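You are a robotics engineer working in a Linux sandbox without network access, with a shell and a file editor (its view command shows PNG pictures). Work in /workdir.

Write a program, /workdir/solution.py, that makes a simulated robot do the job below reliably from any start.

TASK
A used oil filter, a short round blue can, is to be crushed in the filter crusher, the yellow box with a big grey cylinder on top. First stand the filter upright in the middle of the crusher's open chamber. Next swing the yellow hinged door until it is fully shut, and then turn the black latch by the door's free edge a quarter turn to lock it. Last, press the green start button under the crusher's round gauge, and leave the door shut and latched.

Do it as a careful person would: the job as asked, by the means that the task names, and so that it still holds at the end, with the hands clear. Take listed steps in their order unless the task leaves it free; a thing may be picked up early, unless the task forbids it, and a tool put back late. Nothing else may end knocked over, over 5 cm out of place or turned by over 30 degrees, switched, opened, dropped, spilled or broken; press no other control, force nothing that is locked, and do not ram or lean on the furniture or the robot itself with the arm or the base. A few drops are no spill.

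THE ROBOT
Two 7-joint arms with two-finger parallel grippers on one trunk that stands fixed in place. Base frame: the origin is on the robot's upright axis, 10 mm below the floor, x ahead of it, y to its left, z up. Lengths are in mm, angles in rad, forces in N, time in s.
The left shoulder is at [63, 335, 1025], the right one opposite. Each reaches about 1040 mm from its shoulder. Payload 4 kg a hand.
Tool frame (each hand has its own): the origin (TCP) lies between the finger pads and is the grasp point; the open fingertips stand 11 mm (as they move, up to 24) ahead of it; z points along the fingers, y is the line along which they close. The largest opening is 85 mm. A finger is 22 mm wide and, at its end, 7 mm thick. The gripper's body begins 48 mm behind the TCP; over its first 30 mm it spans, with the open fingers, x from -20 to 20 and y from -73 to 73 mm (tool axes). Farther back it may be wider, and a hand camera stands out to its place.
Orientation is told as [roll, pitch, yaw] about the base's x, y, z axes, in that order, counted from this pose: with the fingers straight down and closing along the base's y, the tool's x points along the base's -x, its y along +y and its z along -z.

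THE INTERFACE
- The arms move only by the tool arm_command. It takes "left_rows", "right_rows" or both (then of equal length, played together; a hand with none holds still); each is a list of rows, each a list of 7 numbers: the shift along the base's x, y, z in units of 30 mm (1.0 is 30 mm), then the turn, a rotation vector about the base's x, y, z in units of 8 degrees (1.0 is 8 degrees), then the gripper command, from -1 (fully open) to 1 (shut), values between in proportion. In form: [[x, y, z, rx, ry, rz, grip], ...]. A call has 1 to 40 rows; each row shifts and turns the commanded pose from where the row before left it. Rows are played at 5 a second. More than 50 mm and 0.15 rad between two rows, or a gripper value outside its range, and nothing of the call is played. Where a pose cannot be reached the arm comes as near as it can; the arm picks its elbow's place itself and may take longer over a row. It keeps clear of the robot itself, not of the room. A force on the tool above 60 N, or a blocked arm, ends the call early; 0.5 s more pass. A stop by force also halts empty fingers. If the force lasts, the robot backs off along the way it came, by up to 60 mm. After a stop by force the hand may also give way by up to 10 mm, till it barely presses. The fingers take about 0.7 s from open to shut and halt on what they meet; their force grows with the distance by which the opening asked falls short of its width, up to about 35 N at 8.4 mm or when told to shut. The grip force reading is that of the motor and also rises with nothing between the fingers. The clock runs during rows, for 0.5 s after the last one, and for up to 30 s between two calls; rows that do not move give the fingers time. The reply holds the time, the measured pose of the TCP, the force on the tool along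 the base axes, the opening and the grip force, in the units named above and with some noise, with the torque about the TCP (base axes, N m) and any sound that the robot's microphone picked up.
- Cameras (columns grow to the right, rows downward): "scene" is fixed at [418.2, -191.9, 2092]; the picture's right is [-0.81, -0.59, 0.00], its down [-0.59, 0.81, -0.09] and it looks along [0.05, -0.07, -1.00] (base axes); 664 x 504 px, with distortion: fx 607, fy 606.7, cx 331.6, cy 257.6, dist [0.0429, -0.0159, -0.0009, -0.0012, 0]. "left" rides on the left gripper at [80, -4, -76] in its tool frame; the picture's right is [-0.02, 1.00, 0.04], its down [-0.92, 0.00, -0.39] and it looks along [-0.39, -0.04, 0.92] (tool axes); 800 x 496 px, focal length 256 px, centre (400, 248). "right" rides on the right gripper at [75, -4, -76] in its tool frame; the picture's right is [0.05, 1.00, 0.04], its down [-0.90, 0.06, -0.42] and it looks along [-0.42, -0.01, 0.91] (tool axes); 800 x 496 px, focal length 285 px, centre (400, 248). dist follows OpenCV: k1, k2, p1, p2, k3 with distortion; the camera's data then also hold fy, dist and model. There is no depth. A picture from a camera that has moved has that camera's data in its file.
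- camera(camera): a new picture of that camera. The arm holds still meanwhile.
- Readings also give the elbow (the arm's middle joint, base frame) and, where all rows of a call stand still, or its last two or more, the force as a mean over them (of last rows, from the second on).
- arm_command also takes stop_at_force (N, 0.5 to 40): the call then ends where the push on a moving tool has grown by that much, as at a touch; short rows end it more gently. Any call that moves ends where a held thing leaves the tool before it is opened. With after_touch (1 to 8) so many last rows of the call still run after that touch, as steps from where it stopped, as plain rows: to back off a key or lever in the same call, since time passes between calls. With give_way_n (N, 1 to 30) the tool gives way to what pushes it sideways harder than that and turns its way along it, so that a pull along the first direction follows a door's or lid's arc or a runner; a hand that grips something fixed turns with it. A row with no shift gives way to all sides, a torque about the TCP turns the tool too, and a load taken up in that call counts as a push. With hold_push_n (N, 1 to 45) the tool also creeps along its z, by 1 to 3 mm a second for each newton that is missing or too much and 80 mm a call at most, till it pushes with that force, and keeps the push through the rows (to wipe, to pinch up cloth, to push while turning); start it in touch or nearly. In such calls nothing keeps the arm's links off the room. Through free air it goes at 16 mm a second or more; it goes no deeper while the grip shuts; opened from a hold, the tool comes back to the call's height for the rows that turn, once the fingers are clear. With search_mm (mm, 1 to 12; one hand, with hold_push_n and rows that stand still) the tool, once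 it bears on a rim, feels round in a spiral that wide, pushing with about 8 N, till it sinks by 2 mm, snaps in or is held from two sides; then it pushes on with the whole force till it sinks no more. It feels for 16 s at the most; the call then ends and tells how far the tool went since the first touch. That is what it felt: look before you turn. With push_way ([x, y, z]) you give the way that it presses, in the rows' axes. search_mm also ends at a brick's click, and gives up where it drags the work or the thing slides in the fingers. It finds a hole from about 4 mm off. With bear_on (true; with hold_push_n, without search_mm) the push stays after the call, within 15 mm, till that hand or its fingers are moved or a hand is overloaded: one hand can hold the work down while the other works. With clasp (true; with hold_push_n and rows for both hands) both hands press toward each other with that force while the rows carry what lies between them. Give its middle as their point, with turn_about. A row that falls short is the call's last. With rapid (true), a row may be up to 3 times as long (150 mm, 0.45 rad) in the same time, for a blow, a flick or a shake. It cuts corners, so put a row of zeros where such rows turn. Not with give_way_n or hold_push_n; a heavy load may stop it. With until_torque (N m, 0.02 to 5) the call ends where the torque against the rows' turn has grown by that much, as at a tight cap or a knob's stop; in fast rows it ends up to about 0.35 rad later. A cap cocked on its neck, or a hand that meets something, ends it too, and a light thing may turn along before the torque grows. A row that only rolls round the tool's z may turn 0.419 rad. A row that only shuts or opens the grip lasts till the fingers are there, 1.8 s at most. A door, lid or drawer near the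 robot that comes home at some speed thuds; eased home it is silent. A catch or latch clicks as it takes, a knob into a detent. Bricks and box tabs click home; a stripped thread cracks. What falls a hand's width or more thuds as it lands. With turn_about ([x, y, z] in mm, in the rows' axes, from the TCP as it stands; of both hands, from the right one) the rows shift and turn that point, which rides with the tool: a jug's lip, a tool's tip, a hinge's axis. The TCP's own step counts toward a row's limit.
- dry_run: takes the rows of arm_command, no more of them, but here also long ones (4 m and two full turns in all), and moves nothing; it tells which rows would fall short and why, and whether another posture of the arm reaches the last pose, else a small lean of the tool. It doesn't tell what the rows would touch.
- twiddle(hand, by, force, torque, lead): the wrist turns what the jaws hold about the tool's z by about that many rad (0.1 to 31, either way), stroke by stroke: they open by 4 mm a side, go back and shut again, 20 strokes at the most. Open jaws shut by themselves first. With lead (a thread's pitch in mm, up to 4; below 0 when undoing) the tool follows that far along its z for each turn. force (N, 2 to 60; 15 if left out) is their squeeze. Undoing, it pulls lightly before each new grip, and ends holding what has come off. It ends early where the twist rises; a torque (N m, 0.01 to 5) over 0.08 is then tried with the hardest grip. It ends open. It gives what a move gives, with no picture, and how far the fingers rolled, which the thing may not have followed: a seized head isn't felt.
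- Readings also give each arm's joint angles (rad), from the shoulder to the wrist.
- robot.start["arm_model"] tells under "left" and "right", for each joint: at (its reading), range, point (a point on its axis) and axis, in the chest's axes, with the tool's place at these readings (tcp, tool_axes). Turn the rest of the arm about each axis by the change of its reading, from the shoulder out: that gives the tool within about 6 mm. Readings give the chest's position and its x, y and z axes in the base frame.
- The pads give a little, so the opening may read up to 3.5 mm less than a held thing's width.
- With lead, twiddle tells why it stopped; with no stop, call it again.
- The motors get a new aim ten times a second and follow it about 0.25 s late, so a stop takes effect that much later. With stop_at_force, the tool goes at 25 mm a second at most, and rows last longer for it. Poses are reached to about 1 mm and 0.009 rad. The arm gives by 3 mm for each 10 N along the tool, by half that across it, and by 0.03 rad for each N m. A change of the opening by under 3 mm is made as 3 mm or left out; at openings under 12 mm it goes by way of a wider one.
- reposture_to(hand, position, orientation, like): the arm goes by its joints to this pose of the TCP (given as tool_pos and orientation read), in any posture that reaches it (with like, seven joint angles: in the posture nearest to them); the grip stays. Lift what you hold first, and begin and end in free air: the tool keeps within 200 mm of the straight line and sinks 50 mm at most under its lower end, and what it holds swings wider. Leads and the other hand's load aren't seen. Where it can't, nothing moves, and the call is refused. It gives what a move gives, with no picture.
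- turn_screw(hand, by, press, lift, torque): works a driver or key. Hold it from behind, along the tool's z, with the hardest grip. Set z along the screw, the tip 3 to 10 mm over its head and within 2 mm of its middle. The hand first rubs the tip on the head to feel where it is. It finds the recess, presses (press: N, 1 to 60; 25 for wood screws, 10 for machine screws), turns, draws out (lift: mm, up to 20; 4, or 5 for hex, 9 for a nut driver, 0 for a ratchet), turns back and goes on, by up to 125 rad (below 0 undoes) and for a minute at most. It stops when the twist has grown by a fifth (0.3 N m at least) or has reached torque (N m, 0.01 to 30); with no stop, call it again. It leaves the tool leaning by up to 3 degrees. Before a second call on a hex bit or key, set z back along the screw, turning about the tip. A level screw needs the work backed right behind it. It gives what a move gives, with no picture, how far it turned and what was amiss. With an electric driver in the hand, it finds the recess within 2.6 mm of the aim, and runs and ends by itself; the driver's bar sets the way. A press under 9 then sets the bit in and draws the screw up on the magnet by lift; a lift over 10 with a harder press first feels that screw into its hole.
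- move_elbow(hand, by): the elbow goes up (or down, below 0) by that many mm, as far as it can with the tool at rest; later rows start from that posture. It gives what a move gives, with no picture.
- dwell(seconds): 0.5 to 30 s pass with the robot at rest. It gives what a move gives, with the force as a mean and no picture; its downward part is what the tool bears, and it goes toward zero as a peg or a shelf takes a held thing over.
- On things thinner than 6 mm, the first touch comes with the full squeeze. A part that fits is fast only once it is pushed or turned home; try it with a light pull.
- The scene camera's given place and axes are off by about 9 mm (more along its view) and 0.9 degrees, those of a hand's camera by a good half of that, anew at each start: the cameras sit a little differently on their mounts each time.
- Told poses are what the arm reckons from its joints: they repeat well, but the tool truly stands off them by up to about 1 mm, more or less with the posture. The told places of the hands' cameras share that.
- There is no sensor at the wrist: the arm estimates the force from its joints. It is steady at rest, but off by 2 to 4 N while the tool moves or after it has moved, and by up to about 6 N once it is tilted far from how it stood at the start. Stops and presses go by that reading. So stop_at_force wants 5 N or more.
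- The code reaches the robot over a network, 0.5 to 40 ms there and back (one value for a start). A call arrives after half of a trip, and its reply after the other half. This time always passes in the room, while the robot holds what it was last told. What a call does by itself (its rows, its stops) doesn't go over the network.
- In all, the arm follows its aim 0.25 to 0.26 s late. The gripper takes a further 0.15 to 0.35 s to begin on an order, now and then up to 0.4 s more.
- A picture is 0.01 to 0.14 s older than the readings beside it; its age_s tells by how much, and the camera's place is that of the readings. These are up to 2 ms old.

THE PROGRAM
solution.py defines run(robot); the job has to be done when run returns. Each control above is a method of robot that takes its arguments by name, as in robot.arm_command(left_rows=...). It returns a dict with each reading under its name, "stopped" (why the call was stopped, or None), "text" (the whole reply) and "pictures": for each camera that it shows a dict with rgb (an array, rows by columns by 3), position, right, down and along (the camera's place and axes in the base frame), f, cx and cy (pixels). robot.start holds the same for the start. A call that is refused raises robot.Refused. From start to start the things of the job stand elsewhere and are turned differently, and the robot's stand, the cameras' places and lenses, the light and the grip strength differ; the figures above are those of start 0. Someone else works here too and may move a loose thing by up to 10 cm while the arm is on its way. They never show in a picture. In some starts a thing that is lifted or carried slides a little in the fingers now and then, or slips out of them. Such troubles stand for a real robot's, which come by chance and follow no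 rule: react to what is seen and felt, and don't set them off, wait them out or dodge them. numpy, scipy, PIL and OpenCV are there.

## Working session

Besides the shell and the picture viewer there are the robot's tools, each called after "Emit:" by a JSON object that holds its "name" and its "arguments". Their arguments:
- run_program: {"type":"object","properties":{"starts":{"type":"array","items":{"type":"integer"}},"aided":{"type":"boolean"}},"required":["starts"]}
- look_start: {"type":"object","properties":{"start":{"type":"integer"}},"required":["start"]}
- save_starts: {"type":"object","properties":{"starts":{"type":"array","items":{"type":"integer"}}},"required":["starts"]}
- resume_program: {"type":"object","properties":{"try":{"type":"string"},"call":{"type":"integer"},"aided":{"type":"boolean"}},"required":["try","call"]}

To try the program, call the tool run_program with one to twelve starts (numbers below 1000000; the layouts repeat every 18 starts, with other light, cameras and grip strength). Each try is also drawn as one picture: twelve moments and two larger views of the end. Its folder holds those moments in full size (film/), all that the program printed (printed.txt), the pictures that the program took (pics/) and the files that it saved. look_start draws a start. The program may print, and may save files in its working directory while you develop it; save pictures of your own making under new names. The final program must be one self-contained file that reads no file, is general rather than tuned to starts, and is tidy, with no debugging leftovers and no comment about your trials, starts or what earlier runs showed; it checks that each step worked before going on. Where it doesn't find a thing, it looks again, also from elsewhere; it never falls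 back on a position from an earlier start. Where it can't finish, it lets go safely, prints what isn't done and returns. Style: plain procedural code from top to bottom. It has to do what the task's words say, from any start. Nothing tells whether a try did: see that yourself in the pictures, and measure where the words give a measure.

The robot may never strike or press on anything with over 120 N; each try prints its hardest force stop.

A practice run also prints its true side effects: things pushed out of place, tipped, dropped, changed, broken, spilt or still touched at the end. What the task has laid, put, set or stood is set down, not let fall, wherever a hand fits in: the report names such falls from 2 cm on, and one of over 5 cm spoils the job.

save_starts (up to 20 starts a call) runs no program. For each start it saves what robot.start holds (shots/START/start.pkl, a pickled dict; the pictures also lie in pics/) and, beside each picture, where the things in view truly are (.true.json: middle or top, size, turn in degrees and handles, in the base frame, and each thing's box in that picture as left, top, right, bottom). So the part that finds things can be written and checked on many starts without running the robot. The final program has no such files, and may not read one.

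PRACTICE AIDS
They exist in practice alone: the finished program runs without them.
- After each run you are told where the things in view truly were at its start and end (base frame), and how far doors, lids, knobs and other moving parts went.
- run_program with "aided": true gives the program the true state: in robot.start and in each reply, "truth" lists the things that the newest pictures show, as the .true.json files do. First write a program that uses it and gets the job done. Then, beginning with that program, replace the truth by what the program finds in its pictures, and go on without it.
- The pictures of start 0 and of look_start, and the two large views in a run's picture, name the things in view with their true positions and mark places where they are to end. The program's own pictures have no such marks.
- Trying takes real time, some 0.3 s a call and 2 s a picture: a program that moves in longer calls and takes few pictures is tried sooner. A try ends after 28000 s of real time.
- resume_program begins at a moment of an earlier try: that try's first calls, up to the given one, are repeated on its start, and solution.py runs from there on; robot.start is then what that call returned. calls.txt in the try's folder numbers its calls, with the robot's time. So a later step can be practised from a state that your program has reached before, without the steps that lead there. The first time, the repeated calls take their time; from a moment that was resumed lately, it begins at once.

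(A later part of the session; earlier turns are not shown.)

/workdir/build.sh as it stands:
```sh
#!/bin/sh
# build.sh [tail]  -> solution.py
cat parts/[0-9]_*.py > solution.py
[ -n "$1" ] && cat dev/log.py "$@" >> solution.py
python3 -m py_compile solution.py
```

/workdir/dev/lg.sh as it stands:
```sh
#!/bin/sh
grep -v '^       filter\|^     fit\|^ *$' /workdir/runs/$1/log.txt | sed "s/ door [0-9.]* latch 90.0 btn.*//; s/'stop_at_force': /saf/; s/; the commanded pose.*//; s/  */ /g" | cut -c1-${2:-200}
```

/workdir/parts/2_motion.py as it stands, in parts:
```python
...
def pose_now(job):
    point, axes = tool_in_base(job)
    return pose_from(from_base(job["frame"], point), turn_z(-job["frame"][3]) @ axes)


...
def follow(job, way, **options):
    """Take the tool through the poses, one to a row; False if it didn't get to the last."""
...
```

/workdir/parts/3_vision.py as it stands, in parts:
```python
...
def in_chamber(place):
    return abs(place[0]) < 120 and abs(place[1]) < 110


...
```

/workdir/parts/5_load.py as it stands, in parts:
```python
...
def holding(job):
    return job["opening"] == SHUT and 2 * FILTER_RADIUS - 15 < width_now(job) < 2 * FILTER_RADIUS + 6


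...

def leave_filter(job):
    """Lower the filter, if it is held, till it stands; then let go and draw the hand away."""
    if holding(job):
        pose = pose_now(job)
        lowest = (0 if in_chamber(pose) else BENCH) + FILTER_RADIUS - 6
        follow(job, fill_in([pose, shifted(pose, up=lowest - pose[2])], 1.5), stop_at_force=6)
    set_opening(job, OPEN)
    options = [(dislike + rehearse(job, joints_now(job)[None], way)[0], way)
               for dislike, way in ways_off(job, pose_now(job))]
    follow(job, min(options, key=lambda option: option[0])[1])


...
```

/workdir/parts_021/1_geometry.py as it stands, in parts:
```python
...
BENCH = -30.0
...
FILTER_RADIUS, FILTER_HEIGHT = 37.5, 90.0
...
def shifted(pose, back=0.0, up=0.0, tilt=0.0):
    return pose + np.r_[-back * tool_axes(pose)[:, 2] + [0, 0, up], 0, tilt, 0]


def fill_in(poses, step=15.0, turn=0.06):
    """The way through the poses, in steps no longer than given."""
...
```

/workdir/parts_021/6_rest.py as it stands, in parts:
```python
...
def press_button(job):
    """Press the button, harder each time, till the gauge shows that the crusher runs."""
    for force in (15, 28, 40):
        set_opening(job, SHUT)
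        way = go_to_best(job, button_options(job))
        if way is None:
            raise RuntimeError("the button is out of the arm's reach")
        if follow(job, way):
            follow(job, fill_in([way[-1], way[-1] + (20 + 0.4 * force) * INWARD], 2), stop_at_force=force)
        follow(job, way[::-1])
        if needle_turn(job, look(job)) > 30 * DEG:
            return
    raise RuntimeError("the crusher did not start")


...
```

```bash
cd /workdir; ./build.sh; for s in 1023 1025; do echo == $s; dev/lg.sh 024_start$s 190 | sed -n '/look 5/,/ w 0.0 /p' | sed 's/ q \[.*//; s/ M \[[^]]*\]//' | head -32; done; dev/lg.sh 024_start36000 230 | grep -B2 -A1 saf15
```

```text
== 1023
== 1025grep: /workdir/runs/024_start1023/log.txt: No such file or directory
grep: /workdir/runs/024_start1025/log.txt: No such file or directory
grep: /workdir/runs/024_start36000/log.txt: No such file or directory
```

```bash
cd /workdir; cmp solution.py final_023.py; for s in 1023 1025; do echo == $s; dev/lg.sh 025_start$s 190 | sed -n '/look 5/,/ w 0.0 /p' | grep -v 'look\|seen\|saf12} True.*w 8' | sed 's/ q \[.*//; s/ M \[[^]]*\]//' | head -14; done; grep -B1 -A1 "'stop_at_force': 15" runs/025_start36000/log.txt | sed 's/  */ /g' | cut -c1-260
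```

```text
== 1023
 play 3 {} True t 72.2 [-293.8 -213.2 22. -40. 10. 0. ] w 75.6 F [-1. -0.3 -1.2] | filter [-293.6 -213.6 -5.4]
 play 25 {saf20} True t 83.7 [-175.8 -8.1 62.4 -8.5 9.8 -0.3] w 71.2 F [ 0.3 1.2 -7.4] | filter [-172.9 -9.1 23.6]
 !! 88.0 ["stopped in row 13 (right hand): the force on the tool changed by as much as was asked
 play 42 {saf6} False t 88.0 [-175.8 -7.9 46.9 -8.5 9.8 -0.3] w 71.2 F [ 0.4 -0.9 -2.7] | filter [-173.9 -9.2 7.6]
 play 3 {} True t 89.5 [-175.8 -7.9 46.9 -8.5 9.8 -0.3] w 84.8 F [ 0.2 -2.1 -1.4] | filter [-166.6 -12.7 -5.4]
 play 10 {} True t 92.0 [-229.7 1.1 141.2 -8.2 21.5 -0. ] w 84.8 F [ 0.3 -0.2 -1.5] | filter [-166.6 -12.7 -5.4]
 play 3 {} True t 108.1 [-166.8 -12.4 22.1 -0. 10.2 -0.1] w 75.6 F [ 2.8 -0.2 0.3] | filter [-166.6 -12.7 -5.4]
 play 7 {saf20} True t 111.5 [-175.9 0.2 62.3 0.1 10. 0. ] w 70.3 F [-0.6 -1. -5.8] | filter [-169.5 0.1 9.6]
 !! 116.2 ["stopped in row 15 (right hand): the force on the tool changed by as much as was asked
 play 42 {saf6} False t 116.2 [-175. 0.6 47.1 0.2 9.9 0. ] w 70.3 F [ 0.7 -0.2 -3.6] | filter [-168.5 0.2 -5.4]
 play 3 {} True t 117.7 [-175. 0.6 47.1 0.1 9.9 0. ] w 85.3 F [ 0.9 -0. -2.5] | filter [-168.5 0.2 -5.4]
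 play 10 {} True t 120.2 [-230.3 -0.1 140.7 0. 21.8 -0.2] w 85.3 F [ 0.6 -0.9 -1.4] | filter [-168.5 0.2 -5.4]
 play 3 {} True t 135.3 [-168.4 0.3 23. -0.1 10.1 -0.2] w 75.6 F [-2.8 -0.3 -1.7] | filter [-167.5 0.3 -5.4]
 play 7 {saf20} True t 138.4 [-175.9 0. 62.7 -0.1 10.2 -0.2] w 75.6 F [-1.1 -1.3 -5.2] | filter [-175.5 -0.3 34.6]
== 1025
 play 3 {} True t 65.5 [-275.3 -128.4 22.4 -19.9 10.1 0.1] w 75.3 F [-0.8 0.8 0.8] | filter [-275.8 -128.6 -5.5]
 play 19 {saf20} True t 73.9 [-175.2 -0.9 62.3 -6.5 9.9 0.1] w 70.3 F [-1.4 1.7 -3.4] | filter [-179.6 -0.2 23.5]
 !! 80.3 ["stopped in row 24 (right hand): the force on the tool changed by as much as was asked
 play 42 {saf6} False t 80.3 [-174.8 -1.1 33.1 -6.6 9.9 -0. ] w 70.3 F [-1. 2.4 -1.5] | filter [-178.6 -0. -5.5]
 play 3 {} True t 82.0 [-174.8 -1.1 33.1 -6.6 9.9 -0. ] w 85.1 F [-1.1 2.3 0.4] | filter [-178.6 -0. -5.5]
 play 10 {} True t 84.6 [-229.4 5. 128.4 -6.7 21.9 -0.1] w 85.1 F [ 0.1 1.8 -0.5] | filter [-178.6 -0. -5.5]
 play 3 {} True t 100.4 [-179.4 -1.1 22.3 -0.1 10. -0.2] w 74.8 F [-0.8 0.7 1.6] | filter [-178.5 -1. -5.5]
 play 6 {saf20} True t 103.1 [-175.6 -0.4 62.6 -0.1 10. -0.2] w 74.8 F [-1.4 1. -4.7] | filter [-175.5 -0.7 34.5]
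 play 14 {saf12} True t 111.9 [-1.4 -0.3 61.9 -0.1 10.1 -0.2] w 74.8 F [ 0.2 0.5 -3.3] | filter [-0.2 -0.6 33.5]
 !! 114.9 ["stopped in row 12 (right hand): the force on the tool changed by as much as was asked
 play 22 {saf6} False t 114.9 [-1.2 -0.8 52.5 -0.1 10. -0.2] w 74.8 F [0.3 1.1 0.7] | filter [-0.2 -0.6 24.5]
 play 3 {} True t 117.0 [-1.2 -0.8 52.5 -0.1 10. -0.2] w 85.1 F [0.1 0.9 0.3] | filter [-0.2 -0.6 24.5]
 play 23 {} True t 122.4 [-220.4 -14.6 114.1 0.2 15.3 0.1] w 85.1 F [ 0.2 1.8 -0.3] | filter [-0.2 -0.6 24.5]
 play 3 {} True t 125.9 [-220.2 -14.5 113.9 0.2 15.3 0.1] w 0.0 F [ 0.4 1.7 -0.4] | filter [-0.2 -0.6 24.5]
 !! 160.2 ['heard: click', "stopped in row 12 (right hand): the force on the tool changed by as much as was asked; the commanded pose now lies on the row's line, as far along as the tool g"]
 play 14 {'stop_at_force': 15} False t 160.2 [-158. -155.2 37.8 -0. 14.9 -0. ] w 0.0 F [-10.3 -1.1 -0.9] M [-0. -0.5 0.1] | filter [ 0.2 1.1 24. ] door -0.0 latch -0.0 btn 0.9 ndl 168.4 ram 11.1
 play 8 {} True t 162.3 [-218.6 -154.5 106.4 0.1 15. 0. ] w 0.0 F [-5.8 -3.3 -1.9] M [ 0.1 -0.5 0.4] | filter [ 0.2 1.1 24. ] door -0.0 latch -0.0 btn -0.0 ndl 166.9 ram 40.8
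```

```bash
cd /workdir; python3 - <<'EOF'
from dev.sub import sub
sub('5_load.py',[
('''def leave_filter(job):
    """Lower the filter, if it is held, till it stands; then let go and draw the hand away."""
    if holding(job):
        pose = pose_now(job)
        lowest = (0 if in_chamber(pose) else BENCH) + FILTER_RADIUS - 6
        follow(job, fill_in([pose, shifted(pose, up=lowest - pose[2])], 1.5), stop_at_force=6)
''','''def lower_filter(job):
    """Lower the held filter till it stands; the force reading drifts, so a touch counts once it is felt twice."""
    lowest = (0 if in_chamber(pose_now(job)) else BENCH) + FILTER_RADIUS - 6
    touched_at = np.inf
    for _ in range(5):
        pose = pose_now(job)
        follow(job, fill_in([pose, shifted(pose, up=lowest - pose[2])], 1.5), stop_at_force=7)
        if touched_at - pose_now(job)[2] < 3 or not holding(job):
            return
        touched_at = pose_now(job)[2]


def leave_filter(job):
    """Set the filter down if it is held; then let go and draw the hand away."""
    if holding(job):
        lower_filter(job)
''')])
sub('6_rest.py',[('for force in (15, 28, 40):','for force in (22, 32, 40):')])
EOF
./build.sh dev/tail_full.py
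```

```text
(no output)
```

Emit:
{"name": "run_program", "arguments": {"starts": [1023,1011,1025], "aided": true}}

```text
start 1023: the program ran to its end; ended at 184 s after 81 calls; force stops 0; side effects: none; picture: runs/026_start1023/film.png
truly, at the start (base frame, mm): used oil filter middle [540.0, -358.0, 897.0], turned 152.0 degrees; filter crusher chamber top [845.0, -165.0, 902.0], turned -94.0 degrees; filter crusher door middle [598.0, -43.0, 994.0], turned to 91.8 degrees (shut 0.0, open 110.0); filter crusher door latch middle [682.0, -282.0, 1093.0], turned to 90.0 degrees (shut 0.0, open 90.0); filter crusher start button middle [709.0, -311.0, 942.0], slid to -0.0 (shut 0.0, open 5.0); filter dome middle [540.0, -358.0, 936.0], slid to 0.0 (shut 0.0, open 38.0); oil filter crusher gauge needle middle [693.0, -304.0, 1016.0], turned to -0.0 degrees (shut 0.0, open 270.0); screenwash jug middle [579.0, 383.0, 942.0], turned -165.0 degrees
truly, at the end (base frame, mm): used oil filter middle [845.0, -166.0, 927.0], turned -163.0 degrees; filter crusher chamber top [845.0, -165.0, 902.0], turned -94.0 degrees; filter crusher door middle [713.0, -160.0, 994.0], turned to -0.0 degrees (shut 0.0, open 110.0); filter crusher door latch middle [682.0, -276.0, 1088.0], turned to -0.0 degrees (shut 0.0, open 90.0); filter crusher start button middle [709.0, -311.0, 942.0], slid to -0.0 (shut 0.0, open 5.0); oil filter crusher gauge needle middle [693.0, -304.0, 1016.0], turned to 0.0 degrees (shut 0.0, open 270.0); crusher ram middle [845.0, -165.0, 1083.0], slid to 0.1 (shut 0.0, open 85.0); filter dome middle [845.0, -166.0, 928.0], slid to 38.0 (shut 0.0, open 38.0)
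truly, parts that move: filter crusher door turns from 0 (shut) to 110 (open) degrees: 91.8 at the start, -0 to 91.8 on the way, -0 at the end; filter crusher door latch turns from 0 (shut) to 90 (open) degrees: 90 at the start, -0 to 90 on the way, -0 at the end; filter crusher start button slides from 0 (shut) to 5 (open) mm: -0 at the start, -0 to 4.6 on the way, -0 at the end; filter dome slides from 0 (shut) to 38 (open) mm: 0 at the start, 0 to 38 on the way, 38 at the end; oil filter crusher gauge needle turns from 0 (shut) to 270 (open) degrees: -0 at the start, -0 to 167.5 on the way, 0 at the end; crusher ram slides from 0 (shut) to 85 (open) mm: 0.1 at the start, 0.1 to 79.6 on the way, 0.1 at the end
Done: the filter is in the chamber, the door is shut and latched, and the crusher was started.
seen [-293.2 -212.1 15.  0.  0. ] [-292.8 -213.1 15.  0.  0. ] [-292.7 -213. 15.  0.  0. ] [-1.5 0.3 45.] |   needle 171.0   needle 0.0 ['  door_angle -0.5 0.5']

start 1011: the program ran to its end; ended at 178 s after 81 calls; force stops 0; side effects: none; picture: runs/026_start1011/film.png
truly, at the start (base frame, mm): used oil filter middle [461.0, -94.0, 903.0], turned 78.0 degrees; filter crusher chamber top [840.0, -128.0, 908.0], turned -92.0 degrees; filter crusher door middle [590.0, -1.0, 1000.0], turned to 97.1 degrees (shut 0.0, open 110.0); filter crusher door latch middle [680.0, -248.0, 1099.0], turned to 90.0 degrees (shut 0.0, open 90.0); filter crusher start button middle [707.0, -277.0, 948.0], slid to -0.0 (shut 0.0, open 5.0); filter dome middle [461.0, -94.0, 942.0], slid to 0.0 (shut 0.0, open 38.0); oil filter crusher gauge needle middle [691.0, -271.0, 1022.0], turned to -0.0 degrees (shut 0.0, open 270.0); crusher ram middle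 [840.0, -128.0, 1089.0], slid to 0.1 (shut 0.0, open 85.0)
truly, at the end (base frame, mm): used oil filter middle [841.0, -130.0, 933.0], turned 87.0 degrees; filter crusher chamber top [840.0, -128.0, 908.0], turned -92.0 degrees; filter crusher door middle [707.0, -126.0, 1000.0], turned to -0.0 degrees (shut 0.0, open 110.0); filter crusher door latch middle [680.0, -243.0, 1094.0], turned to -0.0 degrees (shut 0.0, open 90.0); filter crusher start button middle [707.0, -277.0, 948.0], slid to -0.0 (shut 0.0, open 5.0); oil filter crusher gauge needle middle [691.0, -271.0, 1022.0], turned to 0.0 degrees (shut 0.0, open 270.0); crusher ram middle [840.0, -128.0, 1089.0], slid to 0.1 (shut 0.0, open 85.0); filter dome middle [841.0, -130.0, 934.0], slid to 38.0 (shut 0.0, open 38.0)
truly, parts that move: filter crusher door turns from 0 (shut) to 110 (open) degrees: 97.1 at the start, -0 to 97.1 on the way, -0 at the end; filter crusher door latch turns from 0 (shut) to 90 (open) degrees: 90 at the start, -0 to 90 on the way, -0 at the end; filter crusher start button slides from 0 (shut) to 5 (open) mm: -0 at the start, -0 to 5 on the way, -0 at the end; filter dome slides from 0 (shut) to 38 (open) mm: 0 at the start, 0 to 38 on the way, 38 at the end; oil filter crusher gauge needle turns from 0 (shut) to 270 (open) degrees: -0 at the start, -0 to 167.5 on the way, 0 at the end; crusher ram slides from 0 (shut) to 85 (open) mm: 0.1 at the start, 0.1 to 79.2 on the way, 0.1 at the end
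Done: the filter is in the chamber, the door is shut and latched, and the crusher was started.
seen [-380.6 17. 15.  0.  0. ] [-381.1 17.2 15.  0.  0. ] [-381.5 17. 15.  0.  0. ] [ 0.5 -1. 45.] |   needle 168.0   needle 0.0 ['  door_angle -0.75 0.61']

start 1025: the program ran to its end; ended at 181 s after 84 calls; force stops 0; side effects: none; picture: runs/026_start1025/film.png
truly, at the start (base frame, mm): used oil filter middle [585.0, -265.0, 909.0], turned -20.0 degrees; filter crusher chamber top [874.0, -171.0, 914.0], turned -97.0 degrees; filter crusher door middle [636.0, -16.0, 1006.0], turned to 102.4 degrees (shut 0.0, open 110.0); filter crusher door latch middle [705.0, -279.0, 1105.0], turned to 90.0 degrees (shut 0.0, open 90.0); filter crusher start button middle [730.0, -310.0, 954.0], slid to -0.0 (shut 0.0, open 5.0); filter dome middle [585.0, -265.0, 948.0], slid to 0.0 (shut 0.0, open 38.0); oil filter crusher gauge needle middle [714.0, -302.0, 1028.0], turned to -0.0 degrees (shut 0.0, open 270.0)
truly, at the end (base frame, mm): used oil filter middle [874.0, -173.0, 939.0], turned 0.0 degrees; filter crusher chamber top [874.0, -171.0, 914.0], turned -97.0 degrees; filter crusher door middle [741.0, -159.0, 1006.0], turned to -0.0 degrees (shut 0.0, open 110.0); filter crusher door latch middle [705.0, -274.0, 1100.0], turned to -0.0 degrees (shut 0.0, open 90.0); filter crusher start button middle [730.0, -310.0, 954.0], slid to -0.0 (shut 0.0, open 5.0); oil filter crusher gauge needle middle [714.0, -302.0, 1028.0], turned to 0.0 degrees (shut 0.0, open 270.0); crusher ram middle [874.0, -171.0, 1095.0], slid to 0.1 (shut 0.0, open 85.0); filter dome middle [874.0, -173.0, 940.0], slid to 38.0 (shut 0.0, open 38.0)
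truly, parts that move: filter crusher door turns from 0 (shut) to 110 (open) degrees: 102.4 at the start, -0 to 102.4 on the way, -0 at the end; filter crusher door latch turns from 0 (shut) to 90 (open) degrees: 90 at the start, -0 to 90 on the way, -0 at the end; filter crusher start button slides from 0 (shut) to 5 (open) mm: -0 at the start, -0 to 5 on the way, -0 at the end; filter dome slides from 0 (shut) to 38 (open) mm: 0 at the start, 0 to 38 on the way, 38 at the end; oil filter crusher gauge needle turns from 0 (shut) to 270 (open) degrees: -0 at the start, -0 to 167.5 on the way, 0 at the end; crusher ram slides from 0 (shut) to 85 (open) mm: 0.1 at the start, 0.1 to 79.6 on the way, 0.1 at the end
Done: the filter is in the chamber, the door is shut and latched, and the crusher was started.
seen [-275.6 -126.8 15.  0.  0. ] [-275.3 -127.8 15.  0.  0. ] [-275.4 -127.8 15.  0.  0. ] [-0.7 0.5 45.] |   needle 168.0   needle 0.0 ['  door_angle -0.5 0.5']
```

```bash
cd /workdir; ./build.sh; r=$(ls runs | tail -1 | cut -c1-3); for s in 1023 1011 1025; do echo == $s; dev/lg.sh ${r}_start$s 190 | grep -v '!!' | grep -A1 -B1 'saf7' | grep play | sed 's/ q \[.*//; s/ M \[[^]]*\]//' ; grep "'stop_at_force': 22" runs/${r}_start$s/log.txt | sed 's/  */ /g; s/M .*btn/btn/'; done
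```

```text
== 1023
 play 14 {saf12} True t 92.6 [-0.4 -0.5 61.9 0.3 10.2 0.2] w 74.8 F [-1.4 0.4 -3.7] | filter [-0.9 -0. 34.4]
 play 22 {saf7} False t 95.6 [ 1. -0.7 52.3 0.4 10.4 0.1] w 74.8 F [-0.6 -0. 1. ] | filter [ 0.2 -0.9 24.4]
 play 15 {saf7} False t 97.5 [ 0.5 -0.3 52.5 0.3 10.4 0.1] w 74.8 F [-0.1 -0.3 0.7] | filter [-0.8 -1. 24.4]
 play 3 {} True t 99.4 [ 0.3 -0.2 52.5 0.3 10.4 0.1] w 85.3 F [-0.5 -0.4 -0.4] | filter [-0.8 -1. 24.4]
 play 16 {'stop_at_force': 22} False t 167.6 [-154.5 -154.2 42.1 0.1 25. -0.1] w 0.0 F [-3.5 -1. -0.9] btn 4.6 ndl 167.5 ram 26.2
== 1011
 play 14 {saf12} True t 83.8 [-0.7 -0.9 61.5 0.1 10.1 -0.1] w 74.3 F [-3.3 -1.6 -4.2] | filter [-1.1 -0.2 30.6]
 play 21 {saf7} False t 86.3 [ 0. -1.1 55.4 0.1 10.3 0. ] w 74.3 F [-3.4 -2.3 -0.1] | filter [-0.1 -1.2 24.6]
 play 17 {saf7} False t 88.3 [-0.1 -1.2 55.4 0.1 10.3 0. ] w 74.3 F [-2.4 -1.2 1.5] | filter [-0.1 -1.2 24.6]
 play 3 {} True t 89.8 [-0.1 -1.2 55.2 0.1 10.3 0. ] w 85.1 F [-2.8 -1.5 -0.4] | filter [-0.1 -1.2 24.6]
 play 16 {'stop_at_force': 22} False t 160.8 [-154.2 -154.7 43.1 0.3 25. 0.2] w 0.0 F [-6.8 -1.2 0.6] btn 5.0 ndl 167.5 ram 25.9
== 1025
 play 14 {saf12} True t 83.1 [-1. -0.8 61.8 -0.1 10.2 0. ] w 75.6 F [ 0.2 1.1 -3.9] | filter [-0. -0.5 34.6]
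 play 22 {saf7} False t 86.2 [-0.3 -1.2 52.1 -0.1 10.1 0.1] w 75.6 F [-0. 1.2 0.1] | filter [ 0.1 -1.5 24.6]
 play 15 {saf7} False t 88.0 [-0.1 -1.3 52.1 -0.1 10.1 0.1] w 75.6 F [0.5 0.9 0.7] | filter [ 0.1 -1.5 24.6]
 play 3 {} True t 89.5 [-0.1 -1.3 52.1 -0.2 10.2 0.1] w 85.1 F [-0.2 0.9 0. ] | filter [ 0.1 -1.5 24.6]
 play 16 {'stop_at_force': 22} False t 163.3 [-153.6 -154.9 37.3 -0.1 15. -0.1] w 0.0 F [-3.6 -0.1 0.5] btn 5.0 ndl 167.5 ram 27.3
```

```bash
cd /workdir; ./build.sh; cp solution.py final_027.py; awk 'length>120' solution.py; grep -n "pickle\|truth\|open(" solution.py; md5sum solution.py
```

```text
fa077d8f167e8132358d04f24050b6c3  solution.py
```

Emit:
{"name": "run_program", "arguments": {"starts": [54005,54006,54007,54008,54009,54010,54011,54012,54013]}}

```text
start 54005: the program ran to its end; ended at 203 s after 91 calls; force stops 0; side effects: none; picture: runs/027_start54005/film.png
truly, at the start (base frame, mm): used oil filter middle [510.0, 38.0, 906.0], turned -163.0 degrees; filter crusher chamber top [875.0, -35.0, 911.0], turned -88.0 degrees; filter crusher door middle [619.0, 96.0, 1003.0], turned to 108.7 degrees (shut 0.0, open 110.0); filter crusher door latch middle [723.0, -167.0, 1102.0], turned to 90.0 degrees (shut 0.0, open 90.0); filter crusher start button middle [753.0, -194.0, 951.0], slid to -0.0 (shut 0.0, open 5.0); filter dome middle [510.0, 38.0, 945.0], slid to 0.0 (shut 0.0, open 38.0)
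truly, at the end (base frame, mm): used oil filter middle [876.0, -36.0, 936.0], turned -164.0 degrees; filter crusher chamber top [875.0, -35.0, 911.0], turned -88.0 degrees; filter crusher door middle [742.0, -43.0, 1003.0], turned to -0.0 degrees (shut 0.0, open 110.0); filter crusher door latch middle [723.0, -162.0, 1097.0], turned to -0.0 degrees (shut 0.0, open 90.0); filter crusher start button middle [753.0, -194.0, 951.0], slid to -0.0 (shut 0.0, open 5.0); oil filter crusher gauge needle middle [736.0, -189.0, 1025.0], turned to 0.0 degrees (shut 0.0, open 270.0); crusher ram middle [875.0, -35.0, 1092.0], slid to 0.1 (shut 0.0, open 85.0); filter dome middle [876.0, -36.0, 937.0], slid to 38.0 (shut 0.0, open 38.0)
truly, parts that move: filter crusher door turns from 0 (shut) to 110 (open) degrees: 108.7 at the start, 0 to 108.7 on the way, -0 at the end; filter crusher door latch turns from 0 (shut) to 90 (open) degrees: 90 at the start, -0 to 90 on the way, -0 at the end; filter crusher start button slides from 0 (shut) to 5 (open) mm: -0 at the start, -0 to 2.2 on the way, -0 at the end; filter dome slides from 0 (shut) to 38 (open) mm: 0 at the start, 0 to 38 on the way, 38 at the end; oil filter crusher gauge needle turns from 0 (shut) to 270 (open) degrees: -0 at the start, -0 to 168 on the way, 0 at the end; crusher ram slides from 0 (shut) to 85 (open) mm: 0.1 at the start, 0.1 to 79.6 on the way, 0.1 at the end
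Done: the filter is in the chamber, the door is shut and latched, and the crusher was started.

start 54006: the program ran to its end; ended at 190 s after 85 calls; force stops 0; side effects: none; picture: runs/027_start54006/film.png
truly, at the start (base frame, mm): used oil filter middle [450.0, -216.0, 915.0], turned 0.0 degrees; filter crusher chamber top [822.0, -174.0, 920.0], turned -96.0 degrees; filter crusher door middle [581.0, -34.0, 1012.0], turned to 95.0 degrees (shut 0.0, open 110.0); filter crusher door latch middle [653.0, -283.0, 1111.0], turned to 90.0 degrees (shut 0.0, open 90.0); filter crusher start button middle [678.0, -314.0, 960.0], slid to -0.0 (shut 0.0, open 5.0); filter dome middle [450.0, -216.0, 954.0], slid to 0.0 (shut 0.0, open 38.0); oil filter crusher gauge needle middle [662.0, -306.0, 1034.0], turned to -0.0 degrees (shut 0.0, open 270.0)
truly, at the end (base frame, mm): used oil filter middle [821.0, -176.0, 945.0], turned 30.0 degrees; filter crusher chamber top [822.0, -174.0, 920.0], turned -96.0 degrees; filter crusher door middle [689.0, -163.0, 1012.0], turned to -0.0 degrees (shut 0.0, open 110.0); filter crusher door latch middle [653.0, -278.0, 1106.0], turned to -0.0 degrees (shut 0.0, open 90.0); filter crusher start button middle [678.0, -314.0, 960.0], slid to -0.0 (shut 0.0, open 5.0); oil filter crusher gauge needle middle [662.0, -306.0, 1034.0], turned to 0.0 degrees (shut 0.0, open 270.0); crusher ram middle [822.0, -174.0, 1101.0], slid to 0.1 (shut 0.0, open 85.0); filter dome middle [821.0, -176.0, 946.0], slid to 38.0 (shut 0.0, open 38.0)
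truly, parts that move: filter crusher door turns from 0 (shut) to 110 (open) degrees: 95 at the start, -0 to 95 on the way, -0 at the end; filter crusher door latch turns from 0 (shut) to 90 (open) degrees: 90 at the start, -0 to 90 on the way, -0 at the end; filter crusher start button slides from 0 (shut) to 5 (open) mm: -0 at the start, -0 to 5 on the way, -0 at the end; filter dome slides from 0 (shut) to 38 (open) mm: 0 at the start, 0 to 38 on the way, 38 at the end; oil filter crusher gauge needle turns from 0 (shut) to 270 (open) degrees: -0 at the start, -0 to 167.5 on the way, 0 at the end; crusher ram slides from 0 (shut) to 85 (open) mm: 0.1 at the start, 0.1 to 79.6 on the way, 0.1 at the end; battery charger power switch turns from 0 (shut) to 90 (open) degrees: -0 at the start, -0 to -0 on the way, -0 at the end
Done: the filter is in the chamber, the door is shut and latched, and the crusher was started.

start 54007: the program ran to its end; ended at 175 s after 81 calls; force stops 0; side effects: none; picture: runs/027_start54007/film.png
truly, at the start (base frame, mm): used oil filter middle [326.0, -541.0, 896.0], turned -124.0 degrees; filter crusher chamber top [495.0, -774.0, 901.0], turned -140.0 degrees; filter crusher door middle [416.0, -507.0, 994.0], turned to 95.6 degrees (shut 0.0, open 110.0); filter crusher door latch middle [298.0, -738.0, 1093.0], turned to 90.0 degrees (shut 0.0, open 90.0); filter crusher start button middle [295.0, -778.0, 941.0], slid to -0.0 (shut 0.0, open 5.0); filter dome middle [326.0, -541.0, 936.0], slid to 0.0 (shut 0.0, open 38.0)
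truly, at the end (base frame, mm): used oil filter middle [493.0, -775.0, 926.0], turned 170.0 degrees; filter crusher chamber top [495.0, -774.0, 901.0], turned -140.0 degrees; filter crusher door middle [406.0, -676.0, 994.0], turned to -0.0 degrees (shut 0.0, open 110.0); filter crusher door latch middle [302.0, -735.0, 1087.0], turned to -0.0 degrees (shut 0.0, open 90.0); filter crusher start button middle [295.0, -778.0, 941.0], slid to -0.0 (shut 0.0, open 5.0); oil filter crusher gauge needle middle [289.0, -762.0, 1015.0], turned to 0.0 degrees (shut 0.0, open 270.0); filter dome middle [493.0, -775.0, 928.0], slid to 38.0 (shut 0.0, open 38.0)
truly, parts that move: filter crusher door turns from 0 (shut) to 110 (open) degrees: 95.6 at the start, 0 to 95.6 on the way, -0 at the end; filter crusher door latch turns from 0 (shut) to 90 (open) degrees: 90 at the start, -0 to 90 on the way, -0 at the end; filter crusher start button slides from 0 (shut) to 5 (open) mm: -0 at the start, -0 to 5 on the way, -0 at the end; filter dome slides from 0 (shut) to 38 (open) mm: 0 at the start, 0 to 38 on the way, 38 at the end; oil filter crusher gauge needle turns from 0 (shut) to 270 (open) degrees: -0 at the start, -0 to 165.7 on the way, 0 at the end; crusher ram slides from 0 (shut) to 85 (open) mm: 0.1 at the start, 0.1 to 68.2 on the way, 68.2 at the end
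Done: the filter is in the chamber, the door is shut and latched, and the crusher was started.

start 54008: the program ran to its end; ended at 227 s after 101 calls; force stops 0; side effects: none; picture: runs/027_start54008/film.png
truly, at the start (base frame, mm): used oil filter middle [490.0, 138.0, 901.0], turned -132.0 degrees; filter crusher chamber top [881.0, -25.0, 906.0], turned -87.0 degrees; filter crusher door middle [619.0, 81.0, 998.0], turned to 100.0 degrees (shut 0.0, open 110.0); filter crusher door latch middle [733.0, -161.0, 1097.0], turned to 90.0 degrees (shut 0.0, open 90.0); filter crusher start button middle [763.0, -187.0, 946.0], slid to -0.0 (shut 0.0, open 5.0); filter dome middle [490.0, 138.0, 940.0], slid to 0.0 (shut 0.0, open 38.0)
truly, at the end (base frame, mm): used oil filter middle [882.0, -27.0, 931.0], turned -124.0 degrees; filter crusher chamber top [881.0, -25.0, 906.0], turned -87.0 degrees; filter crusher door middle [748.0, -37.0, 998.0], turned to -0.0 degrees (shut 0.0, open 110.0); filter crusher door latch middle [733.0, -156.0, 1092.0], turned to -0.0 degrees (shut 0.0, open 90.0); filter crusher start button middle [763.0, -187.0, 946.0], slid to -0.0 (shut 0.0, open 5.0); oil filter crusher gauge needle middle [747.0, -182.0, 1020.0], turned to 0.0 degrees (shut 0.0, open 270.0); crusher ram middle [881.0, -25.0, 1087.0], slid to 0.1 (shut 0.0, open 85.0); filter dome middle [882.0, -27.0, 932.0], slid to 38.0 (shut 0.0, open 38.0); screenwash tap middle [605.0, 685.0, 1236.0], turned to -0.0 degrees (shut 0.0, open 90.0); screenwash jug middle [473.0, 626.0, 946.0], turned 158.0 degrees
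truly, parts that move: filter crusher door turns from 0 (shut) to 110 (open) degrees: 100 at the start, -0 to 100 on the way, -0 at the end; filter crusher door latch turns from 0 (shut) to 90 (open) degrees: 90 at the start, -0 to 90 on the way, -0 at the end; filter crusher start button slides from 0 (shut) to 5 (open) mm: -0 at the start, -0 to 5 on the way, -0 at the end; filter dome slides from 0 (shut) to 38 (open) mm: 0 at the start, 0 to 38 on the way, 38 at the end; screenwash tap turns from 0 (shut) to 90 (open) degrees: -0 at the start, -0 to -0 on the way, -0 at the end; oil filter crusher gauge needle turns from 0 (shut) to 270 (open) degrees: -0 at the start, -0 to 167.6 on the way, 0 at the end; crusher ram slides from 0 (shut) to 85 (open) mm: 0.1 at the start, 0.1 to 79.6 on the way, 0.1 at the end
Done: the filter is in the chamber, the door is shut and latched, and the crusher was started.

start 54009: the program ran to its end; ended at 219 s after 102 calls; force stops 0; side effects: none; picture: runs/027_start54009/film.png
truly, at the start (base frame, mm): used oil filter middle [536.0, -337.0, 912.0], turned 154.0 degrees; filter crusher chamber top [870.0, -127.0, 917.0], turned -91.0 degrees; filter crusher door middle [617.0, -6.0, 1010.0], turned to 96.7 degrees (shut 0.0, open 110.0); filter crusher door latch middle [712.0, -251.0, 1108.0], turned to 90.0 degrees (shut 0.0, open 90.0); filter crusher start button middle [740.0, -279.0, 957.0], slid to -0.0 (shut 0.0, open 5.0); filter dome middle [536.0, -337.0, 951.0], slid to 0.0 (shut 0.0, open 38.0); oil filter crusher gauge needle middle [724.0, -273.0, 1031.0], turned to -0.0 degrees (shut 0.0, open 270.0)
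truly, at the end (base frame, mm): used oil filter middle [870.0, -129.0, 942.0], turned -178.0 degrees; filter crusher chamber top [870.0, -127.0, 917.0], turned -91.0 degrees; filter crusher door middle [737.0, -128.0, 1010.0], turned to -0.0 degrees (shut 0.0, open 110.0); filter crusher door latch middle [712.0, -245.0, 1103.0], turned to -0.0 degrees (shut 0.0, open 90.0); filter crusher start button middle [740.0, -279.0, 957.0], slid to -0.0 (shut 0.0, open 5.0); oil filter crusher gauge needle middle [724.0, -273.0, 1031.0], turned to 0.0 degrees (shut 0.0, open 270.0); filter dome middle [870.0, -129.0, 943.0], slid to 38.0 (shut 0.0, open 38.0)
truly, parts that move: filter crusher door turns from 0 (shut) to 110 (open) degrees: 96.7 at the start, -0 to 96.7 on the way, -0 at the end; filter crusher door latch turns from 0 (shut) to 90 (open) degrees: 90 at the start, -0 to 90 on the way, -0 at the end; filter crusher start button slides from 0 (shut) to 5 (open) mm: -0 at the start, -0 to 5 on the way, -0 at the end; filter dome slides from 0 (shut) to 38 (open) mm: 0 at the start, 0 to 38 on the way, 38 at the end; oil filter crusher gauge needle turns from 0 (shut) to 270 (open) degrees: -0 at the start, -0 to 167.5 on the way, 0 at the end; crusher ram slides from 0 (shut) to 85 (open) mm: 0.1 at the start, 0.1 to 79.6 on the way, 0.1 at the end
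Done: the filter is in the chamber, the door is shut and latched, and the crusher was started.

start 54010: the program ran to its end; ended at 174 s after 82 calls; force stops 0; side effects: none; picture: runs/027_start54010/film.png
truly, at the start (base frame, mm): used oil filter middle [645.0, -119.0, 900.0], turned -61.0 degrees; filter crusher chamber top [924.0, -33.0, 905.0], turned -85.0 degrees; filter crusher door middle [659.0, 54.0, 997.0], turned to 94.4 degrees (shut 0.0, open 110.0); filter crusher door latch middle [780.0, -174.0, 1096.0], turned to 90.0 degrees (shut 0.0, open 90.0); filter crusher start button middle [811.0, -199.0, 945.0], slid to -0.0 (shut 0.0, open 5.0); filter dome middle [645.0, -119.0, 939.0], slid to 0.0 (shut 0.0, open 38.0)
truly, at the end (base frame, mm): used oil filter middle [924.0, -34.0, 930.0], turned -61.0 degrees; filter crusher chamber top [924.0, -33.0, 905.0], turned -85.0 degrees; filter crusher door middle [791.0, -49.0, 997.0], turned to -0.0 degrees (shut 0.0, open 110.0); filter crusher door latch middle [780.0, -168.0, 1091.0], turned to -0.0 degrees (shut 0.0, open 90.0); filter crusher start button middle [811.0, -199.0, 945.0], slid to -0.0 (shut 0.0, open 5.0); oil filter crusher gauge needle middle [794.0, -194.0, 1019.0], turned to 0.0 degrees (shut 0.0, open 270.0); crusher ram middle [924.0, -33.0, 1086.0], slid to 0.1 (shut 0.0, open 85.0); filter dome middle [924.0, -34.0, 931.0], slid to 38.0 (shut 0.0, open 38.0)
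truly, parts that move: filter crusher door turns from 0 (shut) to 110 (open) degrees: 94.4 at the start, -0 to 94.4 on the way, -0 at the end; filter crusher door latch turns from 0 (shut) to 90 (open) degrees: 90 at the start, -0 to 90 on the way, -0 at the end; filter crusher start button slides from 0 (shut) to 5 (open) mm: -0 at the start, -0 to 5 on the way, -0 at the end; filter dome slides from 0 (shut) to 38 (open) mm: 0 at the start, 0 to 38 on the way, 38 at the end; oil filter crusher gauge needle turns from 0 (shut) to 270 (open) degrees: -0 at the start, -0 to 168 on the way, 0 at the end; crusher ram slides from 0 (shut) to 85 (open) mm: 0.1 at the start, 0.1 to 79.6 on the way, 0.1 at the end; battery charger power switch turns from 0 (shut) to 90 (open) degrees: -0 at the start, -0 to -0 on the way, -0 at the end
Done: the filter is in the chamber, the door is shut and latched, and the crusher was started.

start 54011: the program ran to its end; ended at 214 s after 100 calls; force stops 0; side effects: none; picture: runs/027_start54011/film.png
truly, at the start (base frame, mm): used oil filter middle [561.0, -274.0, 895.0], turned -29.0 degrees; filter crusher chamber top [855.0, -116.0, 900.0], turned -92.0 degrees; filter crusher door middle [604.0, 8.0, 993.0], turned to 95.9 degrees (shut 0.0, open 110.0); filter crusher door latch middle [694.0, -237.0, 1091.0], turned to 90.0 degrees (shut 0.0, open 90.0); filter crusher start button middle [722.0, -266.0, 940.0], slid to -0.0 (shut 0.0, open 5.0); filter dome middle [561.0, -274.0, 934.0], slid to 0.0 (shut 0.0, open 38.0); oil filter crusher gauge needle middle [706.0, -259.0, 1014.0], turned to -0.0 degrees (shut 0.0, open 270.0)
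truly, at the end (base frame, mm): used oil filter middle [856.0, -117.0, 925.0], turned -11.0 degrees; filter crusher chamber top [855.0, -116.0, 900.0], turned -92.0 degrees; filter crusher door middle [722.0, -115.0, 993.0], turned to -0.0 degrees (shut 0.0, open 110.0); filter crusher door latch middle [695.0, -231.0, 1086.0], turned to -0.0 degrees (shut 0.0, open 90.0); filter crusher start button middle [722.0, -266.0, 940.0], slid to -0.0 (shut 0.0, open 5.0); oil filter crusher gauge needle middle [706.0, -259.0, 1014.0], turned to 0.0 degrees (shut 0.0, open 270.0); crusher ram middle [855.0, -116.0, 1081.0], slid to 0.1 (shut 0.0, open 85.0); filter dome middle [856.0, -117.0, 926.0], slid to 38.0 (shut 0.0, open 38.0)
truly, parts that move: filter crusher door turns from 0 (shut) to 110 (open) degrees: 95.9 at the start, -0 to 95.9 on the way, -0 at the end; filter crusher door latch turns from 0 (shut) to 90 (open) degrees: 90 at the start, -0 to 90 on the way, -0 at the end; filter crusher start button slides from 0 (shut) to 5 (open) mm: -0 at the start, -0 to 5 on the way, -0 at the end; filter dome slides from 0 (shut) to 38 (open) mm: 0 at the start, 0 to 38 on the way, 38 at the end; oil filter crusher gauge needle turns from 0 (shut) to 270 (open) degrees: -0 at the start, -0 to 167.5 on the way, 0 at the end; crusher ram slides from 0 (shut) to 85 (open) mm: 0.1 at the start, 0.1 to 79.6 on the way, 0.1 at the end
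Done: the filter is in the chamber, the door is shut and latched, and the crusher was started.

start 54012: the program ran to its end; ended at 203 s after 96 calls; force stops 0; side effects: none; picture: runs/027_start54012/film.png
truly, at the start (base frame, mm): used oil filter middle [686.0, -309.0, 905.0], turned 7.0 degrees; filter crusher chamber top [899.0, -59.0, 910.0], turned -88.0 degrees; filter crusher door middle [640.0, 39.0, 1002.0], turned to 92.2 degrees (shut 0.0, open 110.0); filter crusher door latch middle [748.0, -191.0, 1101.0], turned to 90.0 degrees (shut 0.0, open 90.0); filter crusher start button middle [778.0, -218.0, 950.0], slid to -0.0 (shut 0.0, open 5.0); filter dome middle [686.0, -309.0, 944.0], slid to 0.0 (shut 0.0, open 38.0); oil filter crusher gauge needle middle [761.0, -213.0, 1024.0], turned to -0.0 degrees (shut 0.0, open 270.0)
truly, at the end (base frame, mm): used oil filter middle [900.0, -60.0, 935.0], turned -4.0 degrees; filter crusher chamber top [899.0, -59.0, 910.0], turned -88.0 degrees; filter crusher door middle [766.0, -68.0, 1002.0], turned to -0.0 degrees (shut 0.0, open 110.0); filter crusher door latch middle [748.0, -186.0, 1096.0], turned to -0.0 degrees (shut 0.0, open 90.0); filter crusher start button middle [778.0, -218.0, 950.0], slid to -0.0 (shut 0.0, open 5.0); oil filter crusher gauge needle middle [761.0, -213.0, 1024.0], turned to 0.0 degrees (shut 0.0, open 270.0); crusher ram middle [899.0, -59.0, 1091.0], slid to 0.1 (shut 0.0, open 85.0); filter dome middle [900.0, -60.0, 936.0], slid to 38.0 (shut 0.0, open 38.0)
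truly, parts that move: filter crusher door turns from 0 (shut) to 110 (open) degrees: 92.2 at the start, -0 to 92.2 on the way, -0 at the end; filter crusher door latch turns from 0 (shut) to 90 (open) degrees: 90 at the start, -0 to 90 on the way, -0 at the end; filter crusher start button slides from 0 (shut) to 5 (open) mm: -0 at the start, -0 to 5 on the way, -0 at the end; filter dome slides from 0 (shut) to 38 (open) mm: 0 at the start, 0 to 38 on the way, 38 at the end; oil filter crusher gauge needle turns from 0 (shut) to 270 (open) degrees: -0 at the start, -0 to 167.5 on the way, 0 at the end; crusher ram slides from 0 (shut) to 85 (open) mm: 0.1 at the start, 0.1 to 79.6 on the way, 0.1 at the end
Done: the filter is in the chamber, the door is shut and latched, and the crusher was started.

start 54013: the program ran to its end; ended at 178 s after 81 calls; force stops 0; side effects: none; picture: runs/027_start54013/film.png
truly, at the start (base frame, mm): used oil filter middle [461.0, -413.0, 901.0], turned -152.0 degrees; filter crusher chamber top [821.0, -211.0, 906.0], turned -96.0 degrees; filter crusher door middle [582.0, -58.0, 998.0], turned to 103.0 degrees (shut 0.0, open 110.0); filter crusher door latch middle [654.0, -321.0, 1097.0], turned to 90.0 degrees (shut 0.0, open 90.0); filter crusher start button middle [679.0, -352.0, 946.0], slid to -0.0 (shut 0.0, open 5.0); filter dome middle [461.0, -413.0, 940.0], slid to 0.0 (shut 0.0, open 38.0); oil filter crusher gauge needle middle [664.0, -345.0, 1020.0], turned to -0.0 degrees (shut 0.0, open 270.0)
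truly, at the end (base frame, mm): used oil filter middle [823.0, -212.0, 931.0], turned 168.0 degrees; filter crusher chamber top [821.0, -211.0, 906.0], turned -96.0 degrees; filter crusher door middle [688.0, -201.0, 998.0], turned to -0.0 degrees (shut 0.0, open 110.0); filter crusher door latch middle [654.0, -316.0, 1092.0], turned to -0.0 degrees (shut 0.0, open 90.0); filter crusher start button middle [679.0, -352.0, 946.0], slid to -0.0 (shut 0.0, open 5.0); oil filter crusher gauge needle middle [664.0, -345.0, 1020.0], turned to 0.0 degrees (shut 0.0, open 270.0); crusher ram middle [821.0, -211.0, 1087.0], slid to 0.1 (shut 0.0, open 85.0); filter dome middle [823.0, -212.0, 932.0], slid to 38.0 (shut 0.0, open 38.0)
truly, parts that move: filter crusher door turns from 0 (shut) to 110 (open) degrees: 103 at the start, -0 to 103 on the way, -0 at the end; filter crusher door latch turns from 0 (shut) to 90 (open) degrees: 90 at the start, -0 to 90 on the way, -0 at the end; filter crusher start button slides from 0 (shut) to 5 (open) mm: -0 at the start, -0 to 5 on the way, -0 at the end; filter dome slides from 0 (shut) to 38 (open) mm: 0 at the start, 0 to 38 on the way, 38 at the end; oil filter crusher gauge needle turns from 0 (shut) to 270 (open) degrees: -0 at the start, -0 to 167.5 on the way, 0 at the end; crusher ram slides from 0 (shut) to 85 (open) mm: 0.1 at the start, 0.1 to 79.6 on the way, 0.1 at the end
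Done: the filter is in the chamber, the door is shut and latched, and the crusher was started.
```

```bash
cd /workdir && md5sum solution.py final_027.py && wc solution.py && ls
```

```text
fa077d8f167e8132358d04f24050b6c3  solution.py
fa077d8f167e8132358d04f24050b6c3  final_027.py
 1189  7353 58150 solution.py
__pycache__
build.sh
dev
final_023.py
final_027.py
mont.py
parts
parts_018
parts_021
pics
runs
shots
solution.py
start0
tab.py
```

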